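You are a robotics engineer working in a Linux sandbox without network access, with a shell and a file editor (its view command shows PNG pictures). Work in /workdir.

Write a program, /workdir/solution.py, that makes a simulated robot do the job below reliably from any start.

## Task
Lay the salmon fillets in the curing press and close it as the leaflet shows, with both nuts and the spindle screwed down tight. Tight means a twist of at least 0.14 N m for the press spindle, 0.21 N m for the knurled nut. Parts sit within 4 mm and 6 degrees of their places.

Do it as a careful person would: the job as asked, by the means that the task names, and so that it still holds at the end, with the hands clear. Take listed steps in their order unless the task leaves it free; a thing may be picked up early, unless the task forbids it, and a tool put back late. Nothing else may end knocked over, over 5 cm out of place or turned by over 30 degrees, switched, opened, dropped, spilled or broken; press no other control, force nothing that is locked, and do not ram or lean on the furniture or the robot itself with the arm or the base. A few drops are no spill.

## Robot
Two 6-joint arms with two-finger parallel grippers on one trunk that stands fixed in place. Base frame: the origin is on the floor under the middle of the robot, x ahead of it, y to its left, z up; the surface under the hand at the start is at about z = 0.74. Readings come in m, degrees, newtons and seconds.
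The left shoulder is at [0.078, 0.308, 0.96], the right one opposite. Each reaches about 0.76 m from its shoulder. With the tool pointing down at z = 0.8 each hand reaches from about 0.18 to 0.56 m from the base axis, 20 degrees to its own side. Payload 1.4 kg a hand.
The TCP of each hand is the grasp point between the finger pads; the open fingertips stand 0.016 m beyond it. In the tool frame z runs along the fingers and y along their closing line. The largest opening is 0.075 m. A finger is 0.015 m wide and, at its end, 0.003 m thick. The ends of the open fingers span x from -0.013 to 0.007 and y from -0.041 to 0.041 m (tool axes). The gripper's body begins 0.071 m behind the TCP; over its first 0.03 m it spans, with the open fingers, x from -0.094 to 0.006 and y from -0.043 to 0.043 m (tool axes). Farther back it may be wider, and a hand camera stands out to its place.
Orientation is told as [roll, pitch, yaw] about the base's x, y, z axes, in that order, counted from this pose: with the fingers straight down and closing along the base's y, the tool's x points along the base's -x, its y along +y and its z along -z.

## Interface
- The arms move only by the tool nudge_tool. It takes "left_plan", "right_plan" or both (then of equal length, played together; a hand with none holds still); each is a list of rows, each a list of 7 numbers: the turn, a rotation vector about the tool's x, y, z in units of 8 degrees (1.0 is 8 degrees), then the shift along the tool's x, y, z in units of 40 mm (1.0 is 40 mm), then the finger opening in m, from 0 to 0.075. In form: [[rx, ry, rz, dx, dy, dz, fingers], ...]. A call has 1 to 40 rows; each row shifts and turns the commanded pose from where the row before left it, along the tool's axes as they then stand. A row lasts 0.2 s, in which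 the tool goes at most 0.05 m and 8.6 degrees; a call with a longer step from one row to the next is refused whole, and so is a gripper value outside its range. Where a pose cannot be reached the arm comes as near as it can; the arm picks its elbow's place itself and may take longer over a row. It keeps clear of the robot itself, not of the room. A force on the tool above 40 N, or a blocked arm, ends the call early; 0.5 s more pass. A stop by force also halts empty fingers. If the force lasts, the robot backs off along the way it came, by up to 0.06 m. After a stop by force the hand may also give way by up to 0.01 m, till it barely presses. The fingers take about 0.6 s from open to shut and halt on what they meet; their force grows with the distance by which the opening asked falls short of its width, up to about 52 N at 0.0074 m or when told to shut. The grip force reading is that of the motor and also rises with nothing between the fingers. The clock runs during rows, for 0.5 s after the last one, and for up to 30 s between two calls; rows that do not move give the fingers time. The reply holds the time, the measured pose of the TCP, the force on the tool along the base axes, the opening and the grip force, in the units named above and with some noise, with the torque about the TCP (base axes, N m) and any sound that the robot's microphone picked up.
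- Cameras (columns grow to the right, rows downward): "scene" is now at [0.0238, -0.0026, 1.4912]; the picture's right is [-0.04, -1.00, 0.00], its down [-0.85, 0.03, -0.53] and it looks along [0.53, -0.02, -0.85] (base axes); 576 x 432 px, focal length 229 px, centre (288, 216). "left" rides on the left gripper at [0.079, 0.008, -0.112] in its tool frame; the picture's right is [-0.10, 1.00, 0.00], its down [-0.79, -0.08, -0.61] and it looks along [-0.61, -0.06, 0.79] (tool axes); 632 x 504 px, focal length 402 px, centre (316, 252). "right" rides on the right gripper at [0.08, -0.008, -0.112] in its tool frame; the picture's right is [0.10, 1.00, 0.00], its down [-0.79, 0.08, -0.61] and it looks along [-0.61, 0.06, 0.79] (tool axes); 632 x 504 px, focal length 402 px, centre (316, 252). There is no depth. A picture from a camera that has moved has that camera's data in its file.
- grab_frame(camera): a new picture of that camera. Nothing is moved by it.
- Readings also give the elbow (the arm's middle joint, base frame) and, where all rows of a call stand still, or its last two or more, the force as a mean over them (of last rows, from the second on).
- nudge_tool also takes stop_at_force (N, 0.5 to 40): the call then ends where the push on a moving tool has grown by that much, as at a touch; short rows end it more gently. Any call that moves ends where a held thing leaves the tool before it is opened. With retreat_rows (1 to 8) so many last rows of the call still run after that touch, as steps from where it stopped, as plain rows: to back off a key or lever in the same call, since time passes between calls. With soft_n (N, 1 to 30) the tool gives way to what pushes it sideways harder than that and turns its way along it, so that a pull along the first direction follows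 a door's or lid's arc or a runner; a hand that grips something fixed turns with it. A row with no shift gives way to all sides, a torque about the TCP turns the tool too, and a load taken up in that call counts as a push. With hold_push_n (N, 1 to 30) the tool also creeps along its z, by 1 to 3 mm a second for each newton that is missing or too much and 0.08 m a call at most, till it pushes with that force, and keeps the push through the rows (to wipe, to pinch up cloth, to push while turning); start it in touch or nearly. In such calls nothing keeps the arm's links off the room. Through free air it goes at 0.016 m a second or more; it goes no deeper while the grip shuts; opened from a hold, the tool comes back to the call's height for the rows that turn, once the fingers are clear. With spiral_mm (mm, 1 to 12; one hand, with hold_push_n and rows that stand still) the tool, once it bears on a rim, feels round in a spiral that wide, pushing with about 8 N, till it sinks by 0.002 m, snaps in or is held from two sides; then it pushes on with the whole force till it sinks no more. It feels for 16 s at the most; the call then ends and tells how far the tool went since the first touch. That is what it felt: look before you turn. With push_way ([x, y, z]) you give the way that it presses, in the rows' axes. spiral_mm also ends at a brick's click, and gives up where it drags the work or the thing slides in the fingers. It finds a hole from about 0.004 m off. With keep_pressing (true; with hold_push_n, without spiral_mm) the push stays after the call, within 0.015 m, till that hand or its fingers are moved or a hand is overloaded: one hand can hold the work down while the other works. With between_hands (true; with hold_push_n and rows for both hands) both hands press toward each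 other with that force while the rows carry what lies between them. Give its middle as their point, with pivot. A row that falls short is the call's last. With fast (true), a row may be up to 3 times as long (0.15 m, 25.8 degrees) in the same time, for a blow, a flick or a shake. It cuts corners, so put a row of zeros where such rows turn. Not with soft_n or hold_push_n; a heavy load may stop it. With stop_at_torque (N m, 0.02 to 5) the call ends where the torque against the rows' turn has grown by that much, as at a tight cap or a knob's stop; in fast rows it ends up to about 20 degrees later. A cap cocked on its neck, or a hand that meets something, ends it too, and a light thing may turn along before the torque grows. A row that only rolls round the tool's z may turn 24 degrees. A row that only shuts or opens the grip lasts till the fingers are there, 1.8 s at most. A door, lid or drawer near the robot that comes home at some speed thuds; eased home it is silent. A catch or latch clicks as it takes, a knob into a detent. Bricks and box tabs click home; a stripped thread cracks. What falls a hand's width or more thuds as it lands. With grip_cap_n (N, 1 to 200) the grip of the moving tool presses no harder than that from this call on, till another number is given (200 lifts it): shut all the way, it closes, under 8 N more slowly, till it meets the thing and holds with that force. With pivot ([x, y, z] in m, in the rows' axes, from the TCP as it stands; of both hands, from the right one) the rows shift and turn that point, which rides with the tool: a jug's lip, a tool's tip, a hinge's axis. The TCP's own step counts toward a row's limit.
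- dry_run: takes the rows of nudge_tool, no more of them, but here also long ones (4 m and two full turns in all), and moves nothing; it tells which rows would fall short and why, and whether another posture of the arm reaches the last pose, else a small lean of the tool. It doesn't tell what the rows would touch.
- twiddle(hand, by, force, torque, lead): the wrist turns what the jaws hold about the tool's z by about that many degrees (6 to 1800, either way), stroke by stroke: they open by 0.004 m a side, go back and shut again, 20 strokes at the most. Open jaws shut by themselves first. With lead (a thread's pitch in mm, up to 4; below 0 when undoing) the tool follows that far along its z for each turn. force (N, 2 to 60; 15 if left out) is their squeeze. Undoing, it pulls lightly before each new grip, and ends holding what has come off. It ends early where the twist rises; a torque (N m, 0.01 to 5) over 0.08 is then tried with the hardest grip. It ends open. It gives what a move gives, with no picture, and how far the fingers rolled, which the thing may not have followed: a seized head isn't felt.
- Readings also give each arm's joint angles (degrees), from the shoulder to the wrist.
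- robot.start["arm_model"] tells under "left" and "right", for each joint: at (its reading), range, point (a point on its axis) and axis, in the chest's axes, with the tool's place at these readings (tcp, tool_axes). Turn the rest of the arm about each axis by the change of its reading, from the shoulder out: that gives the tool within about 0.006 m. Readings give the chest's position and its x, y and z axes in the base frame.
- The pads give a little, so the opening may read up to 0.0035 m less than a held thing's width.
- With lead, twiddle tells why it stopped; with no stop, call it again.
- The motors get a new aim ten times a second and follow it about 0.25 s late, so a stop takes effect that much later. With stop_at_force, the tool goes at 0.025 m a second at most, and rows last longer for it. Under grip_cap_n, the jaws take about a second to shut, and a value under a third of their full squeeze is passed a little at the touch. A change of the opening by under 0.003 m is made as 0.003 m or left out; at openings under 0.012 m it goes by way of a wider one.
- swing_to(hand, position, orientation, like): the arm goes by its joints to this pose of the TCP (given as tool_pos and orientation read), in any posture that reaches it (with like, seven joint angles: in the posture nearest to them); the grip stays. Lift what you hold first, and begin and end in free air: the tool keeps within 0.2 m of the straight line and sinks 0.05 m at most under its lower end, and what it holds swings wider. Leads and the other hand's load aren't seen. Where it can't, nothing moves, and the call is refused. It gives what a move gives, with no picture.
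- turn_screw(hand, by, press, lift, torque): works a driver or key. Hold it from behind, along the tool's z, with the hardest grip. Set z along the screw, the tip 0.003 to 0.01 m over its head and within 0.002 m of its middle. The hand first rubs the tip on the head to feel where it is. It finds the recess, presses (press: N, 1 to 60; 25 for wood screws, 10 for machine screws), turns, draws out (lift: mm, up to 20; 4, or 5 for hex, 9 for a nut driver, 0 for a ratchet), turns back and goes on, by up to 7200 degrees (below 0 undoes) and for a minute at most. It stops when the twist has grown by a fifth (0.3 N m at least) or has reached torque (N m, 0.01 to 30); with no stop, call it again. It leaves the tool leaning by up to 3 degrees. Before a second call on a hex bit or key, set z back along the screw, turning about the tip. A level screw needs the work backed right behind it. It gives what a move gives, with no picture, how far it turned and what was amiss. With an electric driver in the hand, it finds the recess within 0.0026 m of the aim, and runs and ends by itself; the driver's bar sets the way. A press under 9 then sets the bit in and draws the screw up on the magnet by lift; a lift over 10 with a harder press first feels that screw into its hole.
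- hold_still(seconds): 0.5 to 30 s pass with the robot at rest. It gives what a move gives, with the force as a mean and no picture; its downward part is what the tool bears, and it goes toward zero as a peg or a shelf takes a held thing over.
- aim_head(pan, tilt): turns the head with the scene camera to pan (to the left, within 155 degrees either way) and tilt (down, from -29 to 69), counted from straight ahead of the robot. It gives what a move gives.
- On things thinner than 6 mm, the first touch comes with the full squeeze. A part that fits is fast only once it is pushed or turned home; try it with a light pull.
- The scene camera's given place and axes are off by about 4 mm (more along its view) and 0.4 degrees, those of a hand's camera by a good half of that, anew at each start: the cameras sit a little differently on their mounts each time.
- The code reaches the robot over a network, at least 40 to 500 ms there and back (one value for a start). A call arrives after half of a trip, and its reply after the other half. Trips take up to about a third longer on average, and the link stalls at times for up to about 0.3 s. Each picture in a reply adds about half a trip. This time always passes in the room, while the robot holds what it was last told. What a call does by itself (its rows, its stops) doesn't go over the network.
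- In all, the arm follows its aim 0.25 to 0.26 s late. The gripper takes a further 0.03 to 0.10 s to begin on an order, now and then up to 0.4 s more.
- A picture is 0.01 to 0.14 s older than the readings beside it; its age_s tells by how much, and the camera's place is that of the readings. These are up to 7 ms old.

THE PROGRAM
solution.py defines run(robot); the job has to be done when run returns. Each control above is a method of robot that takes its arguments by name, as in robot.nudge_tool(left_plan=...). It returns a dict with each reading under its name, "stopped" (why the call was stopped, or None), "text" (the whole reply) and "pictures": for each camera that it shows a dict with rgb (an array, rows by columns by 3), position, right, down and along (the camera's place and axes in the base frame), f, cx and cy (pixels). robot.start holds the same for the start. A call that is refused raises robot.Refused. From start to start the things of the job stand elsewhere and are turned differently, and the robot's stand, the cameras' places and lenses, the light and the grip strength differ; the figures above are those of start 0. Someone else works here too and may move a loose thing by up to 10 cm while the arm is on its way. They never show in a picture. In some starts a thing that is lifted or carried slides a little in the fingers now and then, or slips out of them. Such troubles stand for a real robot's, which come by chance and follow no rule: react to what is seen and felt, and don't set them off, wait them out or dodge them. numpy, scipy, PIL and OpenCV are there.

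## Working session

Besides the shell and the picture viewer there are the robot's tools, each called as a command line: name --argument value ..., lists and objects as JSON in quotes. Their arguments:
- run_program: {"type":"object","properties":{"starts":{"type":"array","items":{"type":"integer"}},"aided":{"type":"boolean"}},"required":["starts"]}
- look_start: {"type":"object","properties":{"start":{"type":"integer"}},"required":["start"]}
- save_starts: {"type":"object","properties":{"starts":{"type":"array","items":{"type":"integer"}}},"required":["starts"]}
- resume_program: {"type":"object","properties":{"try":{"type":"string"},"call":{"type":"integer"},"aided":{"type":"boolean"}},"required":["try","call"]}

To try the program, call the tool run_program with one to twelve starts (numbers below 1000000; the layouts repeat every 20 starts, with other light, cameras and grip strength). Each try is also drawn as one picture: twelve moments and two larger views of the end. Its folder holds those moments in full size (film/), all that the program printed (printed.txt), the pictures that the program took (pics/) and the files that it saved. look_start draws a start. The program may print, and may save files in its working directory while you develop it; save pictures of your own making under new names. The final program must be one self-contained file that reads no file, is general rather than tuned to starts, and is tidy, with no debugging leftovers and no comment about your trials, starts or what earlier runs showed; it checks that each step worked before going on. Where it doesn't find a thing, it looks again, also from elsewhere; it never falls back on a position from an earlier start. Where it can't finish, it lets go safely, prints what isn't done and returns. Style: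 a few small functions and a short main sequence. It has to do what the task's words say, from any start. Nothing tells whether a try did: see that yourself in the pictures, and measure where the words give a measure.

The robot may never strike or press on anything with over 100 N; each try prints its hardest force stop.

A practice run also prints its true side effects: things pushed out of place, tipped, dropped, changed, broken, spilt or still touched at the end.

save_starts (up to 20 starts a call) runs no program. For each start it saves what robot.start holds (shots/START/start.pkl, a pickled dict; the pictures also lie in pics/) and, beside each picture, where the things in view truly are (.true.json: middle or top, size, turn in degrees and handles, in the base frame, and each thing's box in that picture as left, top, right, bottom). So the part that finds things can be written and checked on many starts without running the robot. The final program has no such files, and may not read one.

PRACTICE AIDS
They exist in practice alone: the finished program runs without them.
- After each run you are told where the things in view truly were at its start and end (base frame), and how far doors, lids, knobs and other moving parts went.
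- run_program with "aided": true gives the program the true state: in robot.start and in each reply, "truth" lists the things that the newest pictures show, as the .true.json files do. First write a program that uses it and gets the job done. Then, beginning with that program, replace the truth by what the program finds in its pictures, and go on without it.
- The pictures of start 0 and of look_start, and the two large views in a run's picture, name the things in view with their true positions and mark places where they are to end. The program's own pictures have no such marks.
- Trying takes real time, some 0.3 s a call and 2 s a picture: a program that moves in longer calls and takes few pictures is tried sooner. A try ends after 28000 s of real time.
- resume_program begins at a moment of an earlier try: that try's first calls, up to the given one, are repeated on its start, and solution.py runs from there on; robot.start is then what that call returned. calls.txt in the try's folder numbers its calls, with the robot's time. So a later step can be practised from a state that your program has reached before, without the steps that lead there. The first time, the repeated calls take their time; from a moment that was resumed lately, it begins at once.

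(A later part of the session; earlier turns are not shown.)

```bash
cd /workdir && cat src/e_move.py src/f_plan.py
```

```text
# ---------------------------------------------------------------- moving the arms

class Arm(Chain):
    """An arm that goes to true poses. Its joints stick, so the aim leads each moving joint by its play.
    Rows give only changes, so where the aim stands is learnt from where the arm comes to rest."""
    PLAY = np.array([.06, .26, .15, .55, .48, .46])
    LARGE = np.array([1, 1, 1, 0, 0, 0])

    def __init__(self, robot, name, belief):
        super().__init__(name, belief)
        self.robot, self.opening, self.other, self.ahead, self.failed = robot, OPEN, None, [], []
        self.load = self.grip = self.origin = None
        self.home = hand_pose((.22, .48 * self.side, 1.03), 48 * self.side, 10)
        self.sample = robot.start['pictures'][name]
        self.read(robot.start)
        self.aim, self.gain, self.touching = self.q, 1, False

    @property
    def holding(self):
        return self.width > min(.003, .4 * self.grip.width)

    def read(self, reply):
        R = Rotation.from_euler('xyz', reply[f'{self.name}_orientation'], degrees=True).as_matrix()
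        self.q = self.solve(frame(R, reply[f'{self.name}_tool_pos']) @ DOWNWARD)[0]
        self.width = reply[f'{self.name}_width']
        self.force, self.torque = (np.array(reply[f'{self.name}_{key}']) for key in ('force', 'wrist_torque'))

    def rows(self, aims):
        poses = [self.links(q)[6] for q in (self.aim, *aims)]
        for A, B in zip(poses, poses[1:]):
            x = untwist(inv(A) @ B)
            steps = [A, *between(A, B, 1 + int(max(norm(x[:3]) / .048, np.degrees(norm(x[3:])) / 8.4)))]
            for x in (untwist(inv(a) @ b) for a, b in zip(steps, steps[1:])):
                yield np.r_[np.degrees(x[3:]) / 8, x[:3] / .04, self.opening].tolist()

    def send(self, aims, **options):
        """Plays joint aims as rows. Gives why they were stopped, if they were."""
        before, rows = self.q, list(self.rows(aims))
        for first in range(0, len(rows), 40):
            try:
                reply = self.robot.nudge_tool(**{f'{self.name}_plan': rows[first:first + 40]}, **options)
            except self.robot.Refused as refusal:
                reply = dict(self.robot.hold_still(seconds=.5), stopped=str(refusal))
            if stopped := reply['stopped'] or 'short by' in reply['text'] and 'a row fell short':
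                break
        self.read(reply)
        self.aim, self.gain = (self.q, 1) if stopped else (aims[-1], self.gain)
        keep = np.exp(-norm(self.q - before) / 40)
        self.error[16:] *= keep
        self.belief.loosen(self.at[16:], self.REST, keep)
        return stopped

    def paced(self, path, step, degrees):
        """Joint aims from here along a path, a step or so many degrees apart."""
        fine, cost = [self.q], [0]
        for goal in path:
            for q in np.linspace(fine[-1], goal, 2 + int(abs(goal - fine[-1]).max() / 3))[1:]:
                x = untwist(inv(self.links(fine[-1])[6]) @ self.links(q)[6])
                cost.append(cost[-1] + max(norm(x[:3]) / step, np.degrees(norm(x[3:])) / degrees, 1e-6))
                fine.append(q)
        marks = np.linspace(0, cost[-1], int(cost[-1]) + 2)[1:]
        aims, lead, last = [], np.zeros(6), self.q
        for q in np.transpose([np.interp(marks, cost, column) for column in np.transpose(fine)]):
            moved = abs(q - last) > .05
            lead, last = np.where(moved, np.sign(q - last) * self.PLAY, lead), np.where(moved, q, last)
            aims.append(q + lead)
        return aims

    def follow(self, path, step, touch=False, rest=3, degrees=7, **options):
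        """Goes along a path of joint angles and comes to rest, in free air or in touch with something,
        which bends the arm."""
        aims = self.paced(path, step, degrees)
        stopped = self.send(aims + aims[-1:] * rest, **options)
        if touch or self.touching:
            self.belief.cov[self.at[16:], self.at[16:]] += (1.5 * self.REST) ** 2
        self.touching = touch
        if stopped:
            self.failed += path[-1:] * ('left the tool' not in stopped)
            raise Trouble(f'the {self.name} arm was stopped: {stopped}')
        if rest and not touch:
            lag = path[-1] - self.q
            self.aim = self.aim - lag + (1 - self.gain) * np.clip(lag, -self.PLAY - .2, self.PLAY + .2)
            self.gain = max(.15, self.gain / (1 + self.gain))

    def travel(self, legs, opening):
        """Follows the legs of a route; the fingers take their new opening once the first is done."""
        for path, step in legs:
            if path:
                self.follow(path, step, rest=3 * (path[-1] is legs[-1][0][-1]))
            self.opening = opening

    def line(self, *goals):
        """The joint angles along straight lines through these poses."""
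        path = [self.joints(T) for A, B in zip((self.tool, *goals), goals) for x in [untwist(inv(A) @ B)]
                for T in between(A, B, 1 + int(max(norm(x[:3]) / .01, norm(x[3:]) / .1)))]
        if path[-1] is None:
            raise Trouble(f'the {self.name} arm cannot reach that far')
        return [q for q in path if q is not None]

    def glide(self, goal, step=.01, touch=False):
        self.follow(self.line(goal), step, touch)

    def slope(self, points):
        """How points of the hand move with the joints (m per degree), in rows of three."""
        axes = np.radians(self.sensitivity()[:, :6].T)
        return np.vstack([(axes[:, :3] + np.cross(axes[:, 3:], p)).T for p in apply(self.tool, points)])

    def creep(self, point, moves):
        """Shifts a point of the hand, in touch, through small offsets with the large joints alone, which stick least."""
        steps = np.linalg.pinv(self.slope([point]) * self.LARGE, 1e-3)
        self.follow([self.q + steps @ move for move in moves], .003, True)

    def miss(self, goal, points):
        """How far points of the hand are from where they are with the tool at the goal; height counts half."""
        return (apply(goal, points) - apply(self.tool, points)) * [1, 1, .5]

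    def trim(self, goal, points, within):
        """Works the miss off by small steps, with the wrist only while the hand's bearing is wrong."""
        for tries in range(4):
            miss, J = self.miss(goal, points), self.slope(points) * np.tile([1, 1, .5], len(points))[:, None]
            large, whole = (solve(K.T @ K + 1e-8 * np.eye(6), K.T @ miss.ravel()) for K in (J * self.LARGE, J))
            left = norm(miss - (J @ large).reshape(-1, 3), axis=1).max()
            if left > within * (1 + .5 * tries) and tries < 3:
                self.follow(self.line(goal) if abs(whole).max() > 2 else [self.q + whole], .01)
            elif norm((J @ large).reshape(-1, 3).mean(0)) > within * (.9 + .15 * tries):
                self.follow([self.q + large], .01)
            else:
                return

    def jaws(self, opening, **options):
        self.opening = float(min(opening, OPEN))
        self.send([self.aim] * 2, **options)

    def shut(self, **options):
        """Shuts the fingers and waits until they rest."""
        for _ in range(6):
            before = self.width
            self.jaws(0, **options)
            if before - self.width < .001:
                return

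    def let_go(self, opening):
        """Opens; in touch the aim is first taken back to where the arm is, so that it does not spring."""
        if self.touching:
            self.send([self.q] * 2)
        self.jaws(opening)

    def view(self):
        view = View(self.robot.grab_frame(camera=self.name)['pictures'][self.name], self)
        self.mask_hand(view)
        self.other.mask_hand(view)
        return view


# ---------------------------------------------------------------- clearance and routes

@functools.cache
def hand_spheres(opening):
    """Spheres on the gripper, in the tool's frame: rows of x, y, z, radius and the clearance wanted."""
    points = [*skin_of(slab(100, 86, -90, -71, '', x=-44).size, .013)]
    for sections in (finger(opening, side) for side in ENDS):
        for a, b, c, d in [*sections, *(sections[1:] + sections[:-1]) / 2]:
            count = 2 + int((a - d)[0] / .009)
            points += [*np.linspace(a, d, count), *np.linspace(b, c, count)]
    spheres = np.vstack([np.c_[points, np.zeros(len(points))],
                         np.linspace([-.044, 0, -.115, .03], [-.044, 0, -.166, .03], 4),
                         np.linspace([-.015, 0, -.115, .008], [.07, 0, -.112, .008], 8),
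                         [[.08, y, -.112, .017] for y in (-.008, .008)]])
    return np.c_[spheres, .002 + .045 * np.minimum(norm(spheres[:, :3] - [0, 0, .016], axis=1), .2)]


def spine(links):
    """Points along the middle of the forearm, the wrist and the hand."""
    return np.vstack([apply(links[2], np.linspace([.06, 0, .06], [.22, 0, .06], 6)), apply(links[3], [[0, 0, 0], [0, 0, -.04]]),
                      apply(links[4], [[.03, 0, 0], [.06, 0, 0]]),
                      apply(links[6], [[-.044, 0, -.14], [-.044, 0, -.08], [0, 0, 0], [.05, 0, -.112]])])


class Space:
    """An arm's obstacles: the table, the parts, the robot's trunk, and the other arm if it stays beside.
    One part may be left out, or taken to lie at another pose."""

    def __init__(self, world, arm, without=None, at=None, beside=False):
        bodies = [(thing.kind, thing.pose) for thing in world.things if thing is not without and thing.carrier is not arm]
        bodies += [] if at is None else [(without.kind, at)]
        self.arm, self.bodies = arm, [(kind, T[:3, 3], inv(T)) for kind, T in bodies]
        self.other = np.vstack([spine(arm.other.links(q)) for q in (arm.other.q, *arm.other.ahead)]) if beside else 9 * UP

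    def gaps(self, spheres):
        """The distance to the table and to each near part, as a share of what is wanted. A fillet gives a little."""
        points, radii, wanted = spheres[:, :3], spheres[:, 3], spheres[:, 4]
        low, high = points.min(0), points.max(0)
        gaps = [((points[:, 2] - TABLE - radii) / wanted).min()]
        for kind, centre, back in self.bodies:
            if norm(centre - np.clip(centre, low, high)) < kind.radius + .06:
                local = apply(back, points)
                k = (abs(local - kind.box[0]) - kind.box[1]).max(1) < radii + 3 * wanted
                if k.any():
                    gaps.append(((kind.distance(local[k]) + .002 * (kind is FILLET) - radii[k]) / wanted[k]).min())
        return np.array(gaps)

    def clearances(self, q, opening, load=None):
        """The same for the whole arm and its load. The fingertips may all but brush the ground."""
        links = shift(z=.002) @ self.arm.stance() @ self.arm.links(q + self.arm.slack(q))
        hand, middle = hand_spheres(round(opening, 3)), spine(links)
        spheres = [np.c_[apply(links[6], hand[:, :3]), hand[:, 3:]], np.c_[middle[:10], np.tile([.036, .01], (10, 1))]]
        if load:
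            skin = apply(load.place, load.kind.skin)
            spheres.append(np.c_[apply(links[6], skin), 0 * skin[:, 0], .004 + .04 * norm(skin, axis=1)])
        apart = norm(middle[:, None] - self.other, axis=-1).min()
        x, y, z = spheres[0][:, :3].T
        trunk = min(np.hypot(x - .06, abs(y) - .3)[z < 1.05].min(initial=1) - .13, x[z < .9].min(initial=1) - .17)
        return np.r_[self.gaps(np.vstack(spheres)), (apart - .13) / .015, trunk / .015]

    def room(self, path, opening, load):
        return min((self.clearances(q, opening, load).min() for q in path), default=9)

    def crowding(self, q, opening):
        """The cost of a posture for its want of room, and for being like one that the arm has failed to reach."""
        gaps, failures = self.clearances(q, opening), sum(abs(q - failed).max() < 10 for failed in self.arm.failed)
        return (np.maximum(0, 2.5 - gaps) ** 3).sum() / 4 + 3 * failures if gaps.min() > .4 else np.inf

    def open_above(self, T, opening, load):
        path = climb(self.arm, T, max(TABLE + .22, T[2, 3] + .04))
        return path is not None and self.room(path, opening, load) > .45


def strain(q):
    """The cost of a posture near the arm's limits."""
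    if q is None:
        return np.inf
    return (max(0, 50 - q[2]) / 25) ** 2 + (q[5] / 120) ** 2 * .3 + (q[5] / 120) ** 8 + ((q[4] - 90) / 80) ** 4 + (q[3] / 90) ** 8


def climb(arm, T, z):
    """Joint angles on the way from T up to the height z. Where the reach ends, the hand tips outward, then draws back."""
    path, give = [], 0
    outward = shift(*T[:3, 3]) @ spin('z', heading(T[:3, 3] - arm.shoulder))
    for rise in np.linspace(0, z - T[2, 3], 2 + int((z - T[2, 3]) / .02))[1:] if z > T[2, 3] else []:
        while True:
            q = arm.joints(outward @ shift(-.005 * max(0, give - 12), 0, rise) @ spin('y', -1.5 * min(give, 12)) @ inv(outward) @ T)
            if q is not None and q[2] > 19 + min(8, 70 * rise):
                break
            if (give := give + 1) > 50:
                return None
        path.append(q)
    return path


def above(arm, T, height):
    """The pose that the arm comes to when it climbs from T."""
    path = climb(arm, T, T[2, 3] + height)
    if path is None:
        raise Trouble(f'the {arm.name} arm cannot reach that far')
    return arm.true_pose(path[-1]) if path else T


def route(world, arm, goal, opening, margin=1., bend=(0, 0, 0)):
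    """The lowest clear way to a pose: the legs up, across and down, each as joint angles and a step.
    On the way across, the shoulder, elbow and wrist may bend aside by some degrees."""
    space, end, best = Space(world, arm, beside=True), arm.joints(goal), (-np.inf, None)
    if end is None:
        raise Trouble(f'the {arm.name} arm cannot reach that far')
    openings = arm.width, max(arm.width, opening), max(arm.width * bool(arm.load), opening)
    up, down = [], []
    for z in TABLE + np.array([0, .09, .13, .17, .21, .25, .29, .33]):
        up, down = climb(arm, arm.tool, z) or up, climb(arm, goal, z) or down
        a, b = [arm.q, *up][-1], [end, *down][-1]
        t = np.linspace(0, 1, 3 + int((abs(b - a).max() + norm(bend)) / 2.5))[:, None]
        across = a + t * (b - a) + np.sin(np.pi * t) * np.r_[0, bend, 0, 0]
        legs = up, list(np.clip(across, *JOINT_RANGE)), [end, *down][-2::-1]
        rooms = [space.room(leg, width, arm.load) for leg, width in zip(legs, openings)]
        worth = min(rooms[1], 2.5 * rooms[2], 2.5) + min(3 * rooms[0], 1)
        least = min(margin, space.room([a], openings[1], arm.load) - .1)
        if rooms[1] > least and rooms[2] > .4 * margin and worth > best[0] + .05:
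            best = worth, [(leg, top * np.clip(room / 2, .4, 1)) for leg, room, top in zip(legs, rooms, (.025, .04, .025))]
        if worth == 3.5:
            break
    if best[1] is None:
        raise Trouble(f'the {arm.name} arm has no clear way')
    return best[1] if best[1][2][0] else best[1][:2]


# ---------------------------------------------------------------- grips

def sites(width, low, high, spots=((0, 0),), turns=(0,), cost=0):
    """Where a part is gripped (mm): at spots, across a width, with the fingertips down to low and the pads
    touching up to high. At turn 0 the fingers close along the part's y."""
    return [(cost + (x / 60) ** 2 * (len(spots) > 1), shift(x / 1000, y / 1000, (low + high) / 2000) @ spin('z', turn),
             width / 1000, (high - low) / 1000) for x, y in spots for turn in turns]


HOVER = .035
PAD = np.array([(x, 0, z) for z in range(-4, 17, 2) for x in np.linspace(np.interp(-z, -FINGER_Z, FINGER_BACK), 6.8, 5)]) / 1000
TILTS = (-30, -15, 0, 10, 20, 30, 38, 45, 50, 54, 58)
SITES = {
    DISH: sites(2.5, 12, 36, [(x, 57.75) for x in (-30, 0, 30)], (0, 180)) + sites(2.5, 12, 36, [(90.75, 0)], (90, 270), 1),
    RACK: sites(3, 32, 58, [(84.2, 0)], (90, 270)) + sites(32, 32, 58, [(84.2, 0)], (0, 180), 1),
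    SACHET: [site for low in (3, 6, 8) for site in sites(22, low, 16, [(x, 0) for x in (-12, 0, 12)], cost=(low / 6) ** 2)],
    FILLET: [site for x in (0, -8, 8, -12, 12) for low in (4, 8, 12) if abs(x) + low < 22
             for site in sites(48, low, 24, [(x, 0)], cost=(x / 7) ** 2 + low / 8)],
    LEMON: sites(42, 3, 10), CUCUMBER: sites(41, 3, 10), CAP: sites(37, 2, 14),
    PLATE: sites(27.5, 10, 26, turns=range(0, 180, 15)),
    BEAM: sites(38, 2, 20, [(x, 0) for x in (-95, -75, -50, -25, 0, 25, 50, 75, 95)]),
    COLLAR: sites(28, 1.5, 9), NUT: sites(30, 4, 16), SPINDLE: sites(47, 60, 75, turns=(0, 15, 30, 45))}
SWING = {FILLET: 42, SACHET: 42, SPINDLE: 30}
LYING_SITES = sites(47, 14, 34, [(5, 0)], (0, 180))


class Grip(collections.namedtuple('Grip', 'cost arm site tool width depth slant final opening', defaults=(0, None, None))):
    """Site and tool count from the thing, final is the tool's pose counted from the seat.
    Fingers that come askew need the slant on top of the width."""

    def fits(self, opening):
        return min(.75 * self.width, self.width - .0014) < opening < self.width + self.slant + .005


@functools.cache
def grip_at(depth, tilt, swing):
    """The tool's pose in a site's frame, tilted about the closing line, which is level but may be swung."""
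    R = spin('z', swing) @ spin('y', -tilt) @ DOWNWARD
    pad = apply(R, PAD)
    middle = pad[pad[:, 2] < pad[:, 2].min() + depth].mean(0)
    return shift(-middle[0], -middle[1], -depth / 2 - pad[:, 2].min()) @ R


def grips(arms, kind, pose, rough=False):
    """Ways to hold a thing that lies at this pose, cheapest first. Rough ones may be swung."""
    base, places = np.eye(4), SITES[kind]
    if lean(pose) > 45:
        base, places = inv(pose) @ shift(*apply(pose, [0, 0, .0625])[:2], TABLE) @ spin('z', heading(pose[:3, 2])), LYING_SITES
    swings = [swing for swing in (0, -15, 15, -30, 30, -42, 42) if abs(swing) <= rough * SWING.get(kind, 0)]
    return sorted((Grip(cost + (tilt / 45) ** 2 + (tilt < 0) + (swing / 15) ** 2, arm, base @ site,
                        base @ site @ grip_at(depth, tilt, swing), width, depth, .0004 * abs(swing))
                   for cost, site, width, depth in places for tilt in TILTS for swing in swings for arm in arms),
                  key=lambda grip: grip.cost)


def best_pose(space, poses, openings, spares, limit=30):
    """The cheapest of these tool poses that has room, and reach for some spare moves: cost, index, opening."""
    arm, best = space.arm, (limit, None, None)
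    for cost, i, q in sorted((strain(q), i, q) for i, q in enumerate(map(arm.joints, poses))):
        if cost >= best[0]:
            break
        if all(arm.joints(spare @ poses[i]) is not None for spare in spares):
            best = min([best] + [(cost + space.crowding(q, opening), i, opening) for opening in openings], key=lambda b: b[0])
    return best


def placings(world, arms, thing, pose, task):
    """The grips of a thing that lies at this pose which can bring it to its seat, cheapest and untried first."""
    goal, spaces, found = task.goal(), {arm: Space(world, arm, thing) for arm in arms}, []
    turns = [spin('z', turn) for turn in range(0, 360, 180 if thing.kind.period == 180 else 15)]
    swings = [goal @ spin('z', turn) @ inv(goal) @ shift(.003, 0, 0) for turn in (-30, -60) if thing.kind is NUT]
    spares = [shift(.006, 0, task.hover), *swings]
    spares += [shift(.004, 0, task.hover) @ goal @ spin('y', 4 * end) @ inv(goal) for end in ENDS if thing.kind is BEAM]
    for grip in grips(arms, thing.kind, pose):
        space, load = spaces[grip.arm], Thing(thing.kind, inv(grip.tool))
        cost, i, _ = best_pose(space, [goal @ turn @ grip.tool for turn in turns], [grip.width + .003], spares)
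        if i is not None and space.open_above(shift(z=task.hover) @ goal @ turns[i] @ grip.tool, grip.width, load):
            final = turns[i] @ grip.tool
            cost += sum(space.crowding(grip.arm.joints(move @ goal @ final), grip.width) for move in swings)
            cost += 2 * sum(arm is grip.arm and np.allclose(tried, final, atol=.01) for arm, tried in task.tried)
            found.append(grip._replace(cost=grip.cost + cost, final=final))
    return sorted(found, key=lambda grip: grip.cost)


def choose(world, thing, pose, options, limit=30):
    """The best of these grips that can take the thing where it lies, if any."""
    spaces, best = {arm: Space(world, arm, thing, pose) for arm in {grip.arm for grip in options}}, None
    turns = [spin('z', turn) for turn in range(0, 360, 360 if lean(pose) > 45 else thing.kind.period or 15)]
    spare = shift(.002, 0, .045 if thing.kind is SPINDLE and lean(pose) < 45 else .02)
    for grip in itertools.takewhile(lambda grip: grip.cost < limit, options):
        space, openings = spaces[grip.arm], [min(grip.width + grip.slant + gap, OPEN) for gap in (.0045, .007, .013, .022)]
        cost, i, opening = best_pose(space, [pose @ turn @ grip.tool for turn in turns], openings, [spare], limit - grip.cost)
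        if i is not None and space.open_above(pose @ turns[i] @ grip.tool, opening, None):
            limit = grip.cost + cost
            best = grip._replace(cost=limit, site=turns[i] @ grip.site, tool=turns[i] @ grip.tool, opening=opening)
    return best


# ---------------------------------------------------------------- handier places

def awkward(arm, kind, T):
    """The cost of a place on the table: things lie best at a handy distance, pointing at the shoulder."""
    way = T[:3, 3] - arm.shoulder
    turn = wrap(heading(T[:3, 2 if lean(T) > 45 else 0]) - heading(way), 360 if kind is SPINDLE else kind.period or 1)
    return ((norm(way[:2]) - .38) / .08) ** 2 + (turn / 35) ** 2


def elbow_room(world, space, kind, T):
    """The least distance of a thing at T from the table's edge and from other things."""
    skin = apply(T, kind.skin)
    inside = min(cv2.pointPolygonTest(world.rim, p[:2], True) for p in apply(T, skin_of(kind.body, 1)))
    return min(inside, .02 * space.gaps(np.c_[skin, np.tile([0, .02], (len(skin), 1))])[1:].min(initial=3))


def free_spot(world, arm, task):
    """The place on the table for the arm's load from which it is best taken to its seat."""
    thing, space, found = arm.load, Space(world, arm), []
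    kind = thing.kind
    rest = min((kind.rests[0] @ spin('z', side - heading(thing.place[1])) for side in (90, 270)),
               key=lambda T: (T @ inv(thing.place))[2, 2])
    options = placings(world, (arm, arm.other), thing, shift(z=TABLE) @ rest, task)
    takers = {grip.arm: grip.cost for grip in options[::-1]} or {arm: 0}
    spots = [shift(*arm.shoulder[:2], TABLE) @ spin('z', azimuth) @ shift(radius) @ spin('z', turn) @ rest
             for radius in np.arange(.3, .66, .035) for azimuth in range(-63, 64, 7) for turn in range(0, 360, 20)]
    places = collections.Counter()
    for T in sorted(spots, key=lambda T: min(cost + awkward(taker, kind, T) for taker, cost in takers.items())):
        tool, place = T @ inv(thing.place), (*T[:2, 3] // .03, heading(T[:3, 0]) // 30 * bool(kind.period))
        q = arm.joints(shift(z=.004) @ tool)
        if places[place] < 3 and strain(q) < 3 and (room := elbow_room(world, space, kind, T)) > .008:
            cost = strain(q) + max(0, 3 - room / .012) ** 2 + space.crowding(q, arm.width + .012)
            if cost < np.inf and space.open_above(shift(z=.02) @ tool, arm.width, thing):
                grip = choose(world, thing, T, options)
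                found.append((cost + (grip.cost if grip else 40 + awkward(arm, kind, T)), T))
                places[place] += 1
        if len(found) > (25 if any(cost < 30 for cost, _ in found) else 120):
            break
    if not found:
        raise Trouble(f'there is no place to set the {kind.name} down')
    return min(found, key=lambda item: item[0])[1]


def touches(arm, point, rolls):
    """Tool poses that set the closed fingertips' lowest edge on a point."""
    for tilt, roll, aside in itertools.product((25, 35, 45, 52, 57, 61, 65), rolls, (0, -25, 25, -50, 50)):
        T = hand_pose((0, 0, 0), heading(point - arm.shoulder) + aside, tilt, roll)
        tips = apply(T, [finger(0, side)[0] for side in ENDS]).reshape(-1, 3)
        yield shift(*point - tips[tips[:, 2] < tips[:, 2].min() + .0005].mean(0)) @ T


def pulls(arm, thing):
    """Ways to draw a thing with the fingertips: a cost, the point where they catch it and the legs of their path.
    The beam is hooked by a hole, other things behind their far edge or as near to that as the arm gets."""
    def leg(degrees, length):
        return spin('z', degrees)[:3, 0] * length
    if thing.kind is BEAM:
        ways = [leg(degrees, length) for degrees in range(0, 360, 30) for length in (.05, .1, .15)]
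        for end, first, second in itertools.product(ENDS, ways, ways):
            if first @ second > 0:
                yield 10 * (norm(first) + norm(second)), apply(thing.pose, [end * STUD_X / 1000, 0, .02]), (first, second)
        return
    skin = apply(thing.pose, np.vstack([skin_of(size, .003) for size in thing.kind.solids]))
    middle = skin.mean(0)
    for aside, short, length in itertools.product(range(-100, 101, 25), np.arange(0, .045, .007), (.03, .05, .08, .12)):
        way = leg(heading(arm.shoulder - middle) + aside, 1)
        strip = skin[abs(np.cross(skin - middle, way)[:, 2]) < .005]
        point = middle + way * (((strip - middle) @ way).min() - .008 + short)
        yield 200 * short + (aside / 30) ** 2 + 30 * max(0, length - .08), np.r_[point[:2], strip[:, 2].max()], (way * length,)


def trail(thing, point, legs):
    """The poses that the thing takes as it is drawn; the beam follows its hook like a trailer."""
    T, poses = thing.pose, []
    for step in (leg / count for leg in legs for count in [round(norm(leg) / .01)] for _ in range(count)):
        tail = (T[:3, 3] - point) * [1, 1, 0]
        turn = np.degrees(np.cross(step, tail)[2] / norm(tail) / .19) if thing.kind is BEAM else 0
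        T, point = shift(*point + step) @ spin('z', turn) @ shift(*-point) @ T, point + step
        poses.append(T)
    return poses


def clear_pulls(world, arms, thing):
    """The pulls that have room, handiest first: the arm, the tool's pose at the catch, the legs, the thing's last pose."""
    spaces, starts = {arm: Space(world, arm, thing) for arm in arms}, {}
    options = [(cost + awkward(arm, thing.kind, poses[-1]), arm, point, legs, poses) for arm in arms
               for cost, point, legs in pulls(arm, thing) if norm((point - arm.shoulder)[:2]) < .77
               for poses in [trail(thing, point, legs)]]
    least = min(.005, elbow_room(world, spaces[arms[0]], thing.kind, thing.pose) - .001)
    for _, arm, point, legs, poses in sorted(options, key=lambda option: option[0]):
        space = spaces[arm]

        def cost(T):
            q = arm.joints(T)
            return np.inf if q is None or arm.joints(shift(z=.012) @ T) is None else strain(q) + space.crowding(q, 0)
        if (key := (arm, *point)) not in starts:
            found = [(cost(T), T) for T in touches(arm, point, (0, -45, 45) + (-90, 90) * (thing.kind is not BEAM))]
            starts[key] = [T for c, T in sorted(found, key=lambda item: item[0]) if c < np.inf and space.open_above(T, 0, None)]
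        if starts[key] and all(elbow_room(world, space, thing.kind, T) > least for T in poses[::-1]):
            for T in starts[key][:12]:
                if all(cost(shift(*move) @ T) < np.inf for move in np.cumsum(np.repeat(legs, 3, 0) / 3, 0)):
                    yield arm, T, legs, poses[-1]
                    break


def choose_pull(world, arms, thing):
    """The handiest pull after which the thing can be gripped, or else has the freest way to the robot."""
    found = []
    for pull in itertools.islice(clear_pulls(world, arms, thing), 40):
        arm, _, _, end = pull
        if len(found) < 12 and choose(world, thing, end, grips(arms, thing.kind, end, True), 12):
            return pull
        way = spin('z', heading(arm.shoulder - end[:3, 3]))[:3, 0]
        room = min(elbow_room(world, Space(world, arm, thing), thing.kind, shift(*way * far) @ end) for far in (.02, .04, .06))
        found.append((min(room, .008), pull))
    if not found:
        raise Trouble(f'the {thing.kind.name} is out of reach')
    return max(found, key=lambda item: item[0])[1]
```

```bash
cd /workdir && cat src/g_cell.py src/h_skill.py
```

```text
# ---------------------------------------------------------------- looking

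STOCK = (BASE, LEAFLET, DISH, BOARD, PLATE, RACK, BEAM, BLOCK, FILLET, FILLET, LEMON, LEMON, CUCUMBER, CUCUMBER,
         COLLAR, COLLAR, NUT, NUT, SPINDLE, SACHET, CAP)


def viewpoint(arm, target, distance, tilt, roll=0., above=18., aside=0.):
    """The pose from which the hand camera sees the target so many degrees above its picture's middle."""
    angle = np.radians(38 - above)
    seen = arm.mount[:3, 3] + distance * np.array([-np.sin(angle), 0, np.cos(angle)])
    for more in range(0, 40, 3):
        T = hand_pose((0, 0, 0), heading(np.subtract(target, arm.shoulder)) + aside, tilt + more, roll)
        T = shift(*np.subtract(target, apply(T, seen))) @ T
        if strain(arm.joints(T)) < 1.5:
            break
    return T


def doubt_after(world, arm, q, thing):
    """How unsure (mm) the thing's pose would still be after a picture taken at these joint angles.
    Over the table's level that pose counts from the base."""
    eye, base = copy.copy(arm), world.of(BASE)[0]
    eye.q, eye.width = q, OPEN
    sight = Sight(arm.sample, eye)
    eye.mask_hand(sight)
    arm.other.mask_hand(sight)
    info, known = sight.promise(thing, world.things), world.belief.cov[np.ix_(thing.at, thing.at)]
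    if thing.pose[2, 3] > TABLE + .02:
        A, H = adjoint(inv(thing.pose) @ base.pose), world.coupling(base, thing)
        unsure = A @ inv(sight.promise(base, world.things) + np.diag(spread(1.2, .4) ** -2)) @ A.T
        info, known = solve(np.eye(6) + info @ unsure, info), H @ world.belief.cov @ H.T
    cov = inv(info + inv(known + np.diag(spread(.7, .7) ** 2)))
    return 1000 * np.sqrt(np.diag(cov) @ np.repeat([1, thing.kind.radius ** 2 / 3], 3))


def way_to_view(world, arm, thing):
    """The route to the clear pose from which the arm's camera tells most about the thing, if there is one."""
    space, target = Space(world, arm, beside=True), apply(thing.pose, thing.kind.box[0])
    for distances, asides in ((.2, .26, .33, .4), (0, -35, 35)), ((.26, .4, .48, .56), (0, -35, 35, -70, 70)):
        views = []
        for distance, tilt, roll, aside in itertools.product(distances, (0, 25, 45), (0, -60, 60), asides):
            T = viewpoint(arm, target, distance + thing.kind.radius / 2, tilt, roll, 13, aside)
            if (q := arm.joints(T)) is not None and q[2] < 145 and (cost := space.crowding(q, OPEN)) < .7:
                views.append((cost + strain(q) / 4 + abs(q - arm.q).max() / 300 + doubt_after(world, arm, q, thing), T))
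        for _, T in sorted(views, key=lambda view: view[0])[:15]:
            with contextlib.suppress(Trouble):
                return route(world, arm, T, OPEN)


class Cell:
    """The robot and what it knows."""

    def __init__(self, robot):
        self.robot, self.world = robot, World()
        self.head = Head(self.world.belief)
        self.arms = [Arm(robot, name, self.world.belief) for name in ('left', 'right')]
        self.arms[0].other, self.arms[1].other = self.arms[::-1]
        self.stock = [self.world.add(kind) for kind in STOCK]
        self.base, self.out, self.last = self.stock[0], self.arms[0], None

    def move(self, arm, goal, opening):
        """Takes an arm to a pose; where no way has room to spare, a close one does."""
        for margin, bend in itertools.product((1, .2), ((0, 0, 0), (-25, 0, 25), (-25, 20, 5), (-20, 0, 0))):
            with contextlib.suppress(Trouble):
                legs = route(self.world, arm, goal, opening, margin, bend)
                break
        else:
            arm.failed += [q for q in [arm.joints(goal)] if q is not None]
            raise Trouble(f'the {arm.name} arm has no clear way')
        arm.travel(legs, opening)

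    def park(self, arm, alone=False):
        """Takes an arm home; if it cannot get there, the other goes first."""
        try:
            if norm(arm.tool[:3, 3] - arm.home[:3, 3]) > .05:
                self.move(arm, arm.home, arm.opening)
        except Trouble:
            if alone:
                raise
            self.park(arm.other, True)
            self.park(arm, True)

    def clear(self):
        for arm in sorted(self.arms, key=lambda arm: arm is self.out):
            self.park(arm)

    def go(self, arm, goal, opening=OPEN):
        """Brings one arm to a pose, with the other out of its way. A hand with a load stays shut."""
        self.park(arm.other)
        self.out = arm
        self.move(arm, goal, arm.opening if arm.load else opening)

    def watch(self, arm, thing):
        """Brings an empty hand to where it sees the thing well, if there is such a place."""
        if way := way_to_view(self.world, arm, thing):
            arm.travel(way, OPEN)

    def search(self, view):
        for thing in self.stock:
            if thing not in self.world.things:
                self.world.find(view, thing)
        for spindle, block in itertools.product(self.world.of(SPINDLE), self.world.of(BLOCK)):
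            stands = lean(spindle.pose) < 20 and spindle.pose[2, 3] < TABLE + .01
            if stands and norm((spindle.pose - block.pose)[:2, 3]) > .012:
                self.world.lay(block, shift(*spindle.pose[:2, 3], TABLE), 3, 15)

    def overview(self):
        self.clear()
        return View(self.robot.grab_frame(camera='scene')['pictures']['scene'], self.head)

    def scan(self, arm, *view):
        """Searches from a viewpoint, if the arm can get there."""
        with contextlib.suppress(Trouble):
            self.go(arm, viewpoint(arm, *view))
            self.look(arm)
            self.search(self.last)

    def locate(self, kind, near):
        """The loose thing of that kind that is nearest to a place. If none is known, it is looked for from all sides."""
        def loose():
            return [thing for thing in self.world.of(kind) if not thing.carrier]
        if not loose():
            self.search(self.overview())
        for (x, y), arm in itertools.product(((.5, .05), (.42, .35), (.36, .05), (.68, .3), (.68, 0)), self.arms):
            if not loose():
                self.scan(arm, (x, y * arm.side, TABLE), .4, 10)
        if not loose():
            raise Trouble(f'the {kind.name} was not found')
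        return min(loose(), key=lambda thing: norm(thing.pose[:3, 3] - near))

    def look(self, arm, sought=None):
        """Takes a picture with the hand and brings the belief up to date; a loose part that has left its place
        is sought round it. Gives how well each thing fits."""
        view = self.last = arm.view()
        shares = self.world.review(view)
        for thing, share in shares.items():
            if not thing.carrier and thing.kind in SITES and share < (.55 if thing is sought else .3):
                plain = thing is sought or len(view.outline(thing, self.world.things)[0]) > 50
                if plain and self.world.find(view, thing, thing.pose[:3, 3]):
                    shares[thing] = 1
        return shares

    def survey(self):
        """Finds all parts from above, then learns each arm's errors from views of the press."""
        for arm in self.arms:
            for turn in (0, -25, 25):
                arm.follow([arm.joints(hand_pose((.55, .3 * arm.side, 1.1), turn, 60))], .04)
                if arm.find_mount(View(self.robot.grab_frame(camera=arm.name)['pictures'][arm.name], arm)) > .7:
                    break
            arm.follow([arm.joints(arm.home)], .04)
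        self.robot.aim_head(pan=0, tilt=54)
        view = self.overview()
        self.world.find_table(view)
        self.search(view)
        middle = apply(self.locate(BASE, np.zeros(3)).pose, [0, 0, .03])
        for arm in self.arms:
            self.go(arm, viewpoint(arm, middle, .4, 15))
            doubt = self.world.belief.cov.copy()
            self.world.measure(arm.view(), self.base, .3)
            self.world.belief.cov = doubt
            self.look(arm)
            for target in ((middle, .36, 22, 60), (middle, .36, 22, -60), ((.44, .32 * arm.side, .75), .4, 6, 0, 14),
                           ((.68, .25 * arm.side, .75), .44, 20)):
                self.scan(arm, *target)


# ---------------------------------------------------------------- taking and putting

# Soft parts are squeezed no harder than this (N). Fitted parts go on or into another with little play.
SOFT = {FILLET: 6, LEMON: 2, CUCUMBER: 2, SACHET: 5}
FITTED = (CAP, BEAM, COLLAR, NUT, SPINDLE)
CROSS = np.array([[1, 0, 0], [-1, 0, 0], [0, 1, 0], [0, -1, 0]])
FINGERTIPS = [0, 0, .01] + .025 * CROSS
DITHER = [(0, 0), (0, 0), (.001, 0), (-.0005, .0009), (-.0005, -.0009), (-.0015, 0), (.0008, .0013), (.0008, -.0013)]


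def confirm(cell, arm, thing):
    """Looks whether the thing still lies where it was."""
    before = thing.pose
    share = cell.look(arm, thing).get(thing)
    if share is not None and share < .45 and not thing.carrier:
        cell.world.forget(thing)
        raise Trouble(f'the {thing.kind.name} is not where it was')
    if thing.kind.distance(apply(inv(before) @ thing.pose, thing.kind.skin)).max() > .008:
        raise Trouble(f'the {thing.kind.name} has moved')


def inspect(cell, thing):
    """Takes a close look at a thing, with the hand that is there already or else the one on its side."""
    arm = cell.out if norm(cell.out.tool[:3, 3] - thing.pose[:3, 3]) < .2 else cell.arms[int(thing.pose[1, 3] < cell.base.pose[1, 3])]
    cell.park(arm.other)
    cell.out = arm
    cell.watch(arm, thing)
    confirm(cell, arm, thing)


def approach(cell, arm, thing, tool, opening, stops=(0,)):
    """Brings the tool down to a pose that counts from the thing, with a look and a trim at some heights over it."""
    cell.go(arm, above(arm, thing.pose @ tool, HOVER), opening)
    confirm(cell, arm, thing)
    arm.trim(above(arm, thing.pose @ tool, HOVER), FINGERTIPS, .0022)
    for height in stops:
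        arm.glide(above(arm, thing.pose @ tool, height), .008)
        confirm(cell, arm, thing)
        arm.trim(above(arm, thing.pose @ tool, height), FINGERTIPS, .0015)


def rise(arm, height=HOVER):
    arm.follow(climb(arm, arm.tool, arm.tool[2, 3] + height) or [arm.q], .01)


def take(cell, thing, grip):
    arm, narrow = grip.arm, grip.opening < grip.width + grip.slant + .01
    approach(cell, arm, thing, grip.tool, grip.opening, (grip.depth + .005, 0) if narrow else (0,))
    arm.shut(grip_cap_n=SOFT.get(thing.kind, 200))
    if not grip.fits(arm.width):
        arm.let_go(grip.opening)
        rise(arm)
        cell.world.unsettle(thing, 6, 10)
        raise Trouble(f'the fingers have missed the {thing.kind.name}')
    cell.world.attach(thing, arm, grip.site)
    arm.load, arm.grip, arm.origin = thing, grip, arm.tool
    rise(arm, HOVER + .015 * (thing.kind is SPINDLE))
    check_hold(cell, arm)


def check_hold(cell, arm, witness=False):
    """Measures how the load sits in the hand; the other hand may watch too."""
    thing = arm.load
    cell.world.unsettle(thing, .3, 1.5)
    shares = [cell.look(eye).get(thing) for eye in (arm, arm.other)[:1 + witness]]
    if not arm.grip.fits(arm.width) or max([share for share in shares if share is not None], default=1) < .45:
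        raise Trouble(f'the {thing.kind.name} is not in the hand as it should be')


def align(cell, arm, goal, within):
    """Brings the load to a pose, which is reckoned anew after each look."""
    thing = arm.load
    for _ in range(3):
        check_hold(cell, arm, True)
        tool, corners = goal() @ inv(thing.place), apply(thing.place, CROSS * np.maximum(thing.kind.box[1], .02))
        miss = norm(arm.miss(tool, corners), axis=1).max()
        arm.trim(tool, corners, within)
        if miss < within + .002:
            return


def release(cell, arm, z=None):
    """Opens as far as there is room and leaves the load to rest, at the height z if that is known."""
    thing, space = arm.load, Space(cell.world, arm)
    pose, arm.load = thing.pose, None
    if z is None:
        cell.world.lay(thing, pose, 2, 3)
    else:
        cell.world.hand_over(thing, None, level(pose, z), spread((1.2, 1.2, .6), (.6, .6, 1.5)))
    arm.let_go(arm.grip.width + max(gap for gap in (.003, .005, .009, .014)
                                    if gap < .004 or space.clearances(arm.q, arm.grip.width + gap).min() > .7))
    rise(arm)


def feel(cell, arm, goal, mouth, aside, depth):
    """Lines the load up over the goal and lets a point of it sink that much deeper, with a small wiggle."""
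    thing = arm.load
    arm.glide(shift(z=.005) @ goal() @ inv(thing.place), .004)
    align(cell, arm, lambda: shift(*aside, .005) @ goal(), .0014)
    way = apply(goal(), mouth) - apply(thing.pose, mouth) + [*aside, 0]
    wiggle = [depth * np.array([.05 * i * np.cos(i), .05 * i * np.sin(i), -.3 - .07 * i]) for i in range(9)]
    arm.creep(apply(thing.place, mouth), way + [(0, 0, .002), (0, 0, 0), *wiggle, (0, 0, -depth)])
    cell.world.unsettle(cell.base, .7, .7)
    check_hold(cell, arm, True)


def peck(cell, arm, goal, mouth):
    """Lets a point of the load find into its fit, which it enters with the load at the goal.
    While it still rides high, the hand tries again a little aside."""
    for aside in DITHER:
        feel(cell, arm, goal, mouth, aside, .006)
        if (apply(arm.load.pose, mouth) - apply(goal(), mouth))[2] < -.002:
            return
    raise Trouble(f'the {arm.load.kind.name} does not go on')


def sink(cell, arm, seat):
    """Lowers the load to just over its seat. Gives how high any of it has stayed."""
    thing = arm.load
    arm.glide(seat(.0025) @ inv(thing.place), .005, True)
    check_hold(cell, arm, True)
    return (apply(inv(seat(0)) @ thing.pose, thing.kind.skin) - thing.kind.skin)[:, 2].max()


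def lower(cell, arm, seat, entry):
    """Lowers the load into a loose fit; where it rides on the rim, it is lifted and lined up anew."""
    thing = arm.load
    for _ in range(3):
        arm.glide(seat(entry + .006) @ inv(thing.place), .006)
        align(cell, arm, lambda: seat(entry + .006), .0013)
        if sink(cell, arm, seat) < .009:
            corners = apply(thing.place, CROSS * np.maximum(thing.kind.box[1], .02))
            return arm.trim(seat(.002) @ inv(thing.place), corners, .0016)
    raise Trouble(f'the {thing.kind.name} does not go down')


def thread(cell, arm, seat, entry):
    """Works the load into a close fit, the beam with one end after the other, and slides it down."""
    kind = arm.load.kind
    far = STUD_X / 1000 * (1 if arm.grip.tool[0, 3] < 0 else -1)
    for _ in range(3):
        for x in (far, -far) if kind is BEAM else (0,):
            peck(cell, arm, lambda: seat(entry) @ shift(x) @ spin('y', 2.2 * np.sign(x)) @ shift(-x), [x, 0, 0])
        if any(sink(cell, arm, seat) < least for least in (.009, .009, max(.009, entry - .007))):
            return
    raise Trouble(f'the {kind.name} does not go down')


def put(cell, arm, task):
    """Lowers the load to its seat while the other hand watches."""
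    thing, turn = arm.load, arm.grip.final @ inv(arm.grip.tool)

    def seat(z):
        return shift(z=z) @ task.goal() @ turn
    cell.go(arm, seat(task.hover) @ inv(thing.place))
    check_hold(cell, arm)
    ahead = [arm.joints(seat(0) @ spin('z', turn) @ inv(thing.place)) for turn in (0, -30, -60)[:3 if thing.kind is NUT else 1]]
    arm.ahead = [q for q in ahead if q is not None]
    cell.watch(arm.other, thing)
    arm.ahead = []
    align(cell, arm, lambda: seat(task.hover), .0025)
    q = arm.joints(seat(.002) @ inv(thing.place))
    if q is None or Space(cell.world, arm).clearances(q, arm.grip.width).min() < .3:
        raise Trouble(f'the {thing.kind.name} has shifted in the hand')
    if thing.kind is NUT:
        start_thread(cell, arm, seat)
        return release(cell, arm, thing.pose[2, 3])
    (thread if thing.kind in FITTED else lower)(cell, arm, seat, task.entry)
    release(cell, arm, seat(0)[2, 3])
    cell.look(arm.other)


def put_back(cell, arm):
    """Leaves the load where it was taken, to be sought anew."""
    thing = arm.load
    cell.go(arm, above(arm, arm.origin, HOVER))
    arm.glide(shift(z=.002) @ arm.origin, .006, True)
    release(cell, arm)
    cell.world.unsettle(thing, 6, 10)


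def set_down(cell, arm, task):
    """Lays the load on a free part of the table, or failing that back where it was taken."""
    thing = arm.load
    try:
        check_hold(cell, arm)
        spot = free_spot(cell.world, arm, task)
        cell.go(arm, above(arm, spot @ inv(thing.place), .02))
        check_hold(cell, arm)
        arm.glide(spot @ inv(thing.place), .006, True)
    except Trouble:
        if not still_held(cell, arm):
            raise
        return put_back(cell, arm)
    release(cell, arm)


def draw(cell, thing):
    """Draws a thing that cannot be gripped closer with the closed fingertips."""
    arm, catch, legs, end = choose_pull(cell.world, cell.arms, thing)
    tool = inv(thing.pose) @ catch
    approach(cell, arm, thing, tool, 0, (.004,))
    down = shift(z=-.006 if thing.kind is BEAM else -.004) @ thing.pose @ tool
    arm.follow(arm.line(down, *(shift(*move) @ down for move in np.cumsum(legs, 0))), .007, True)
    rise(arm)
    cell.world.lay(thing, end, 10, 10)
    cell.world.forget(thing)
    cell.world.find(arm.view(), thing, end[:3, 3])


def still_held(cell, arm):
    """Feels whether the load is there after a trouble; a lost one is forgotten."""
    arm.shut()
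    if not arm.holding:
        thing, arm.load = arm.load, None
        cell.world.lay(thing, level(thing.pose, TABLE), 10, 10)
        cell.world.forget(thing)
    return arm.holding


def empty_hands(cell, task):
    """Gets both hands empty after a trouble. A load that has reached its place stays there."""
    for arm in cell.arms:
        if arm.load and still_held(cell, arm):
            cell.look(arm)
            if task.met_by(arm.load):
                release(cell, arm, arm.load.pose[2, 3])
            else:
                set_down(cell, arm, task)
```

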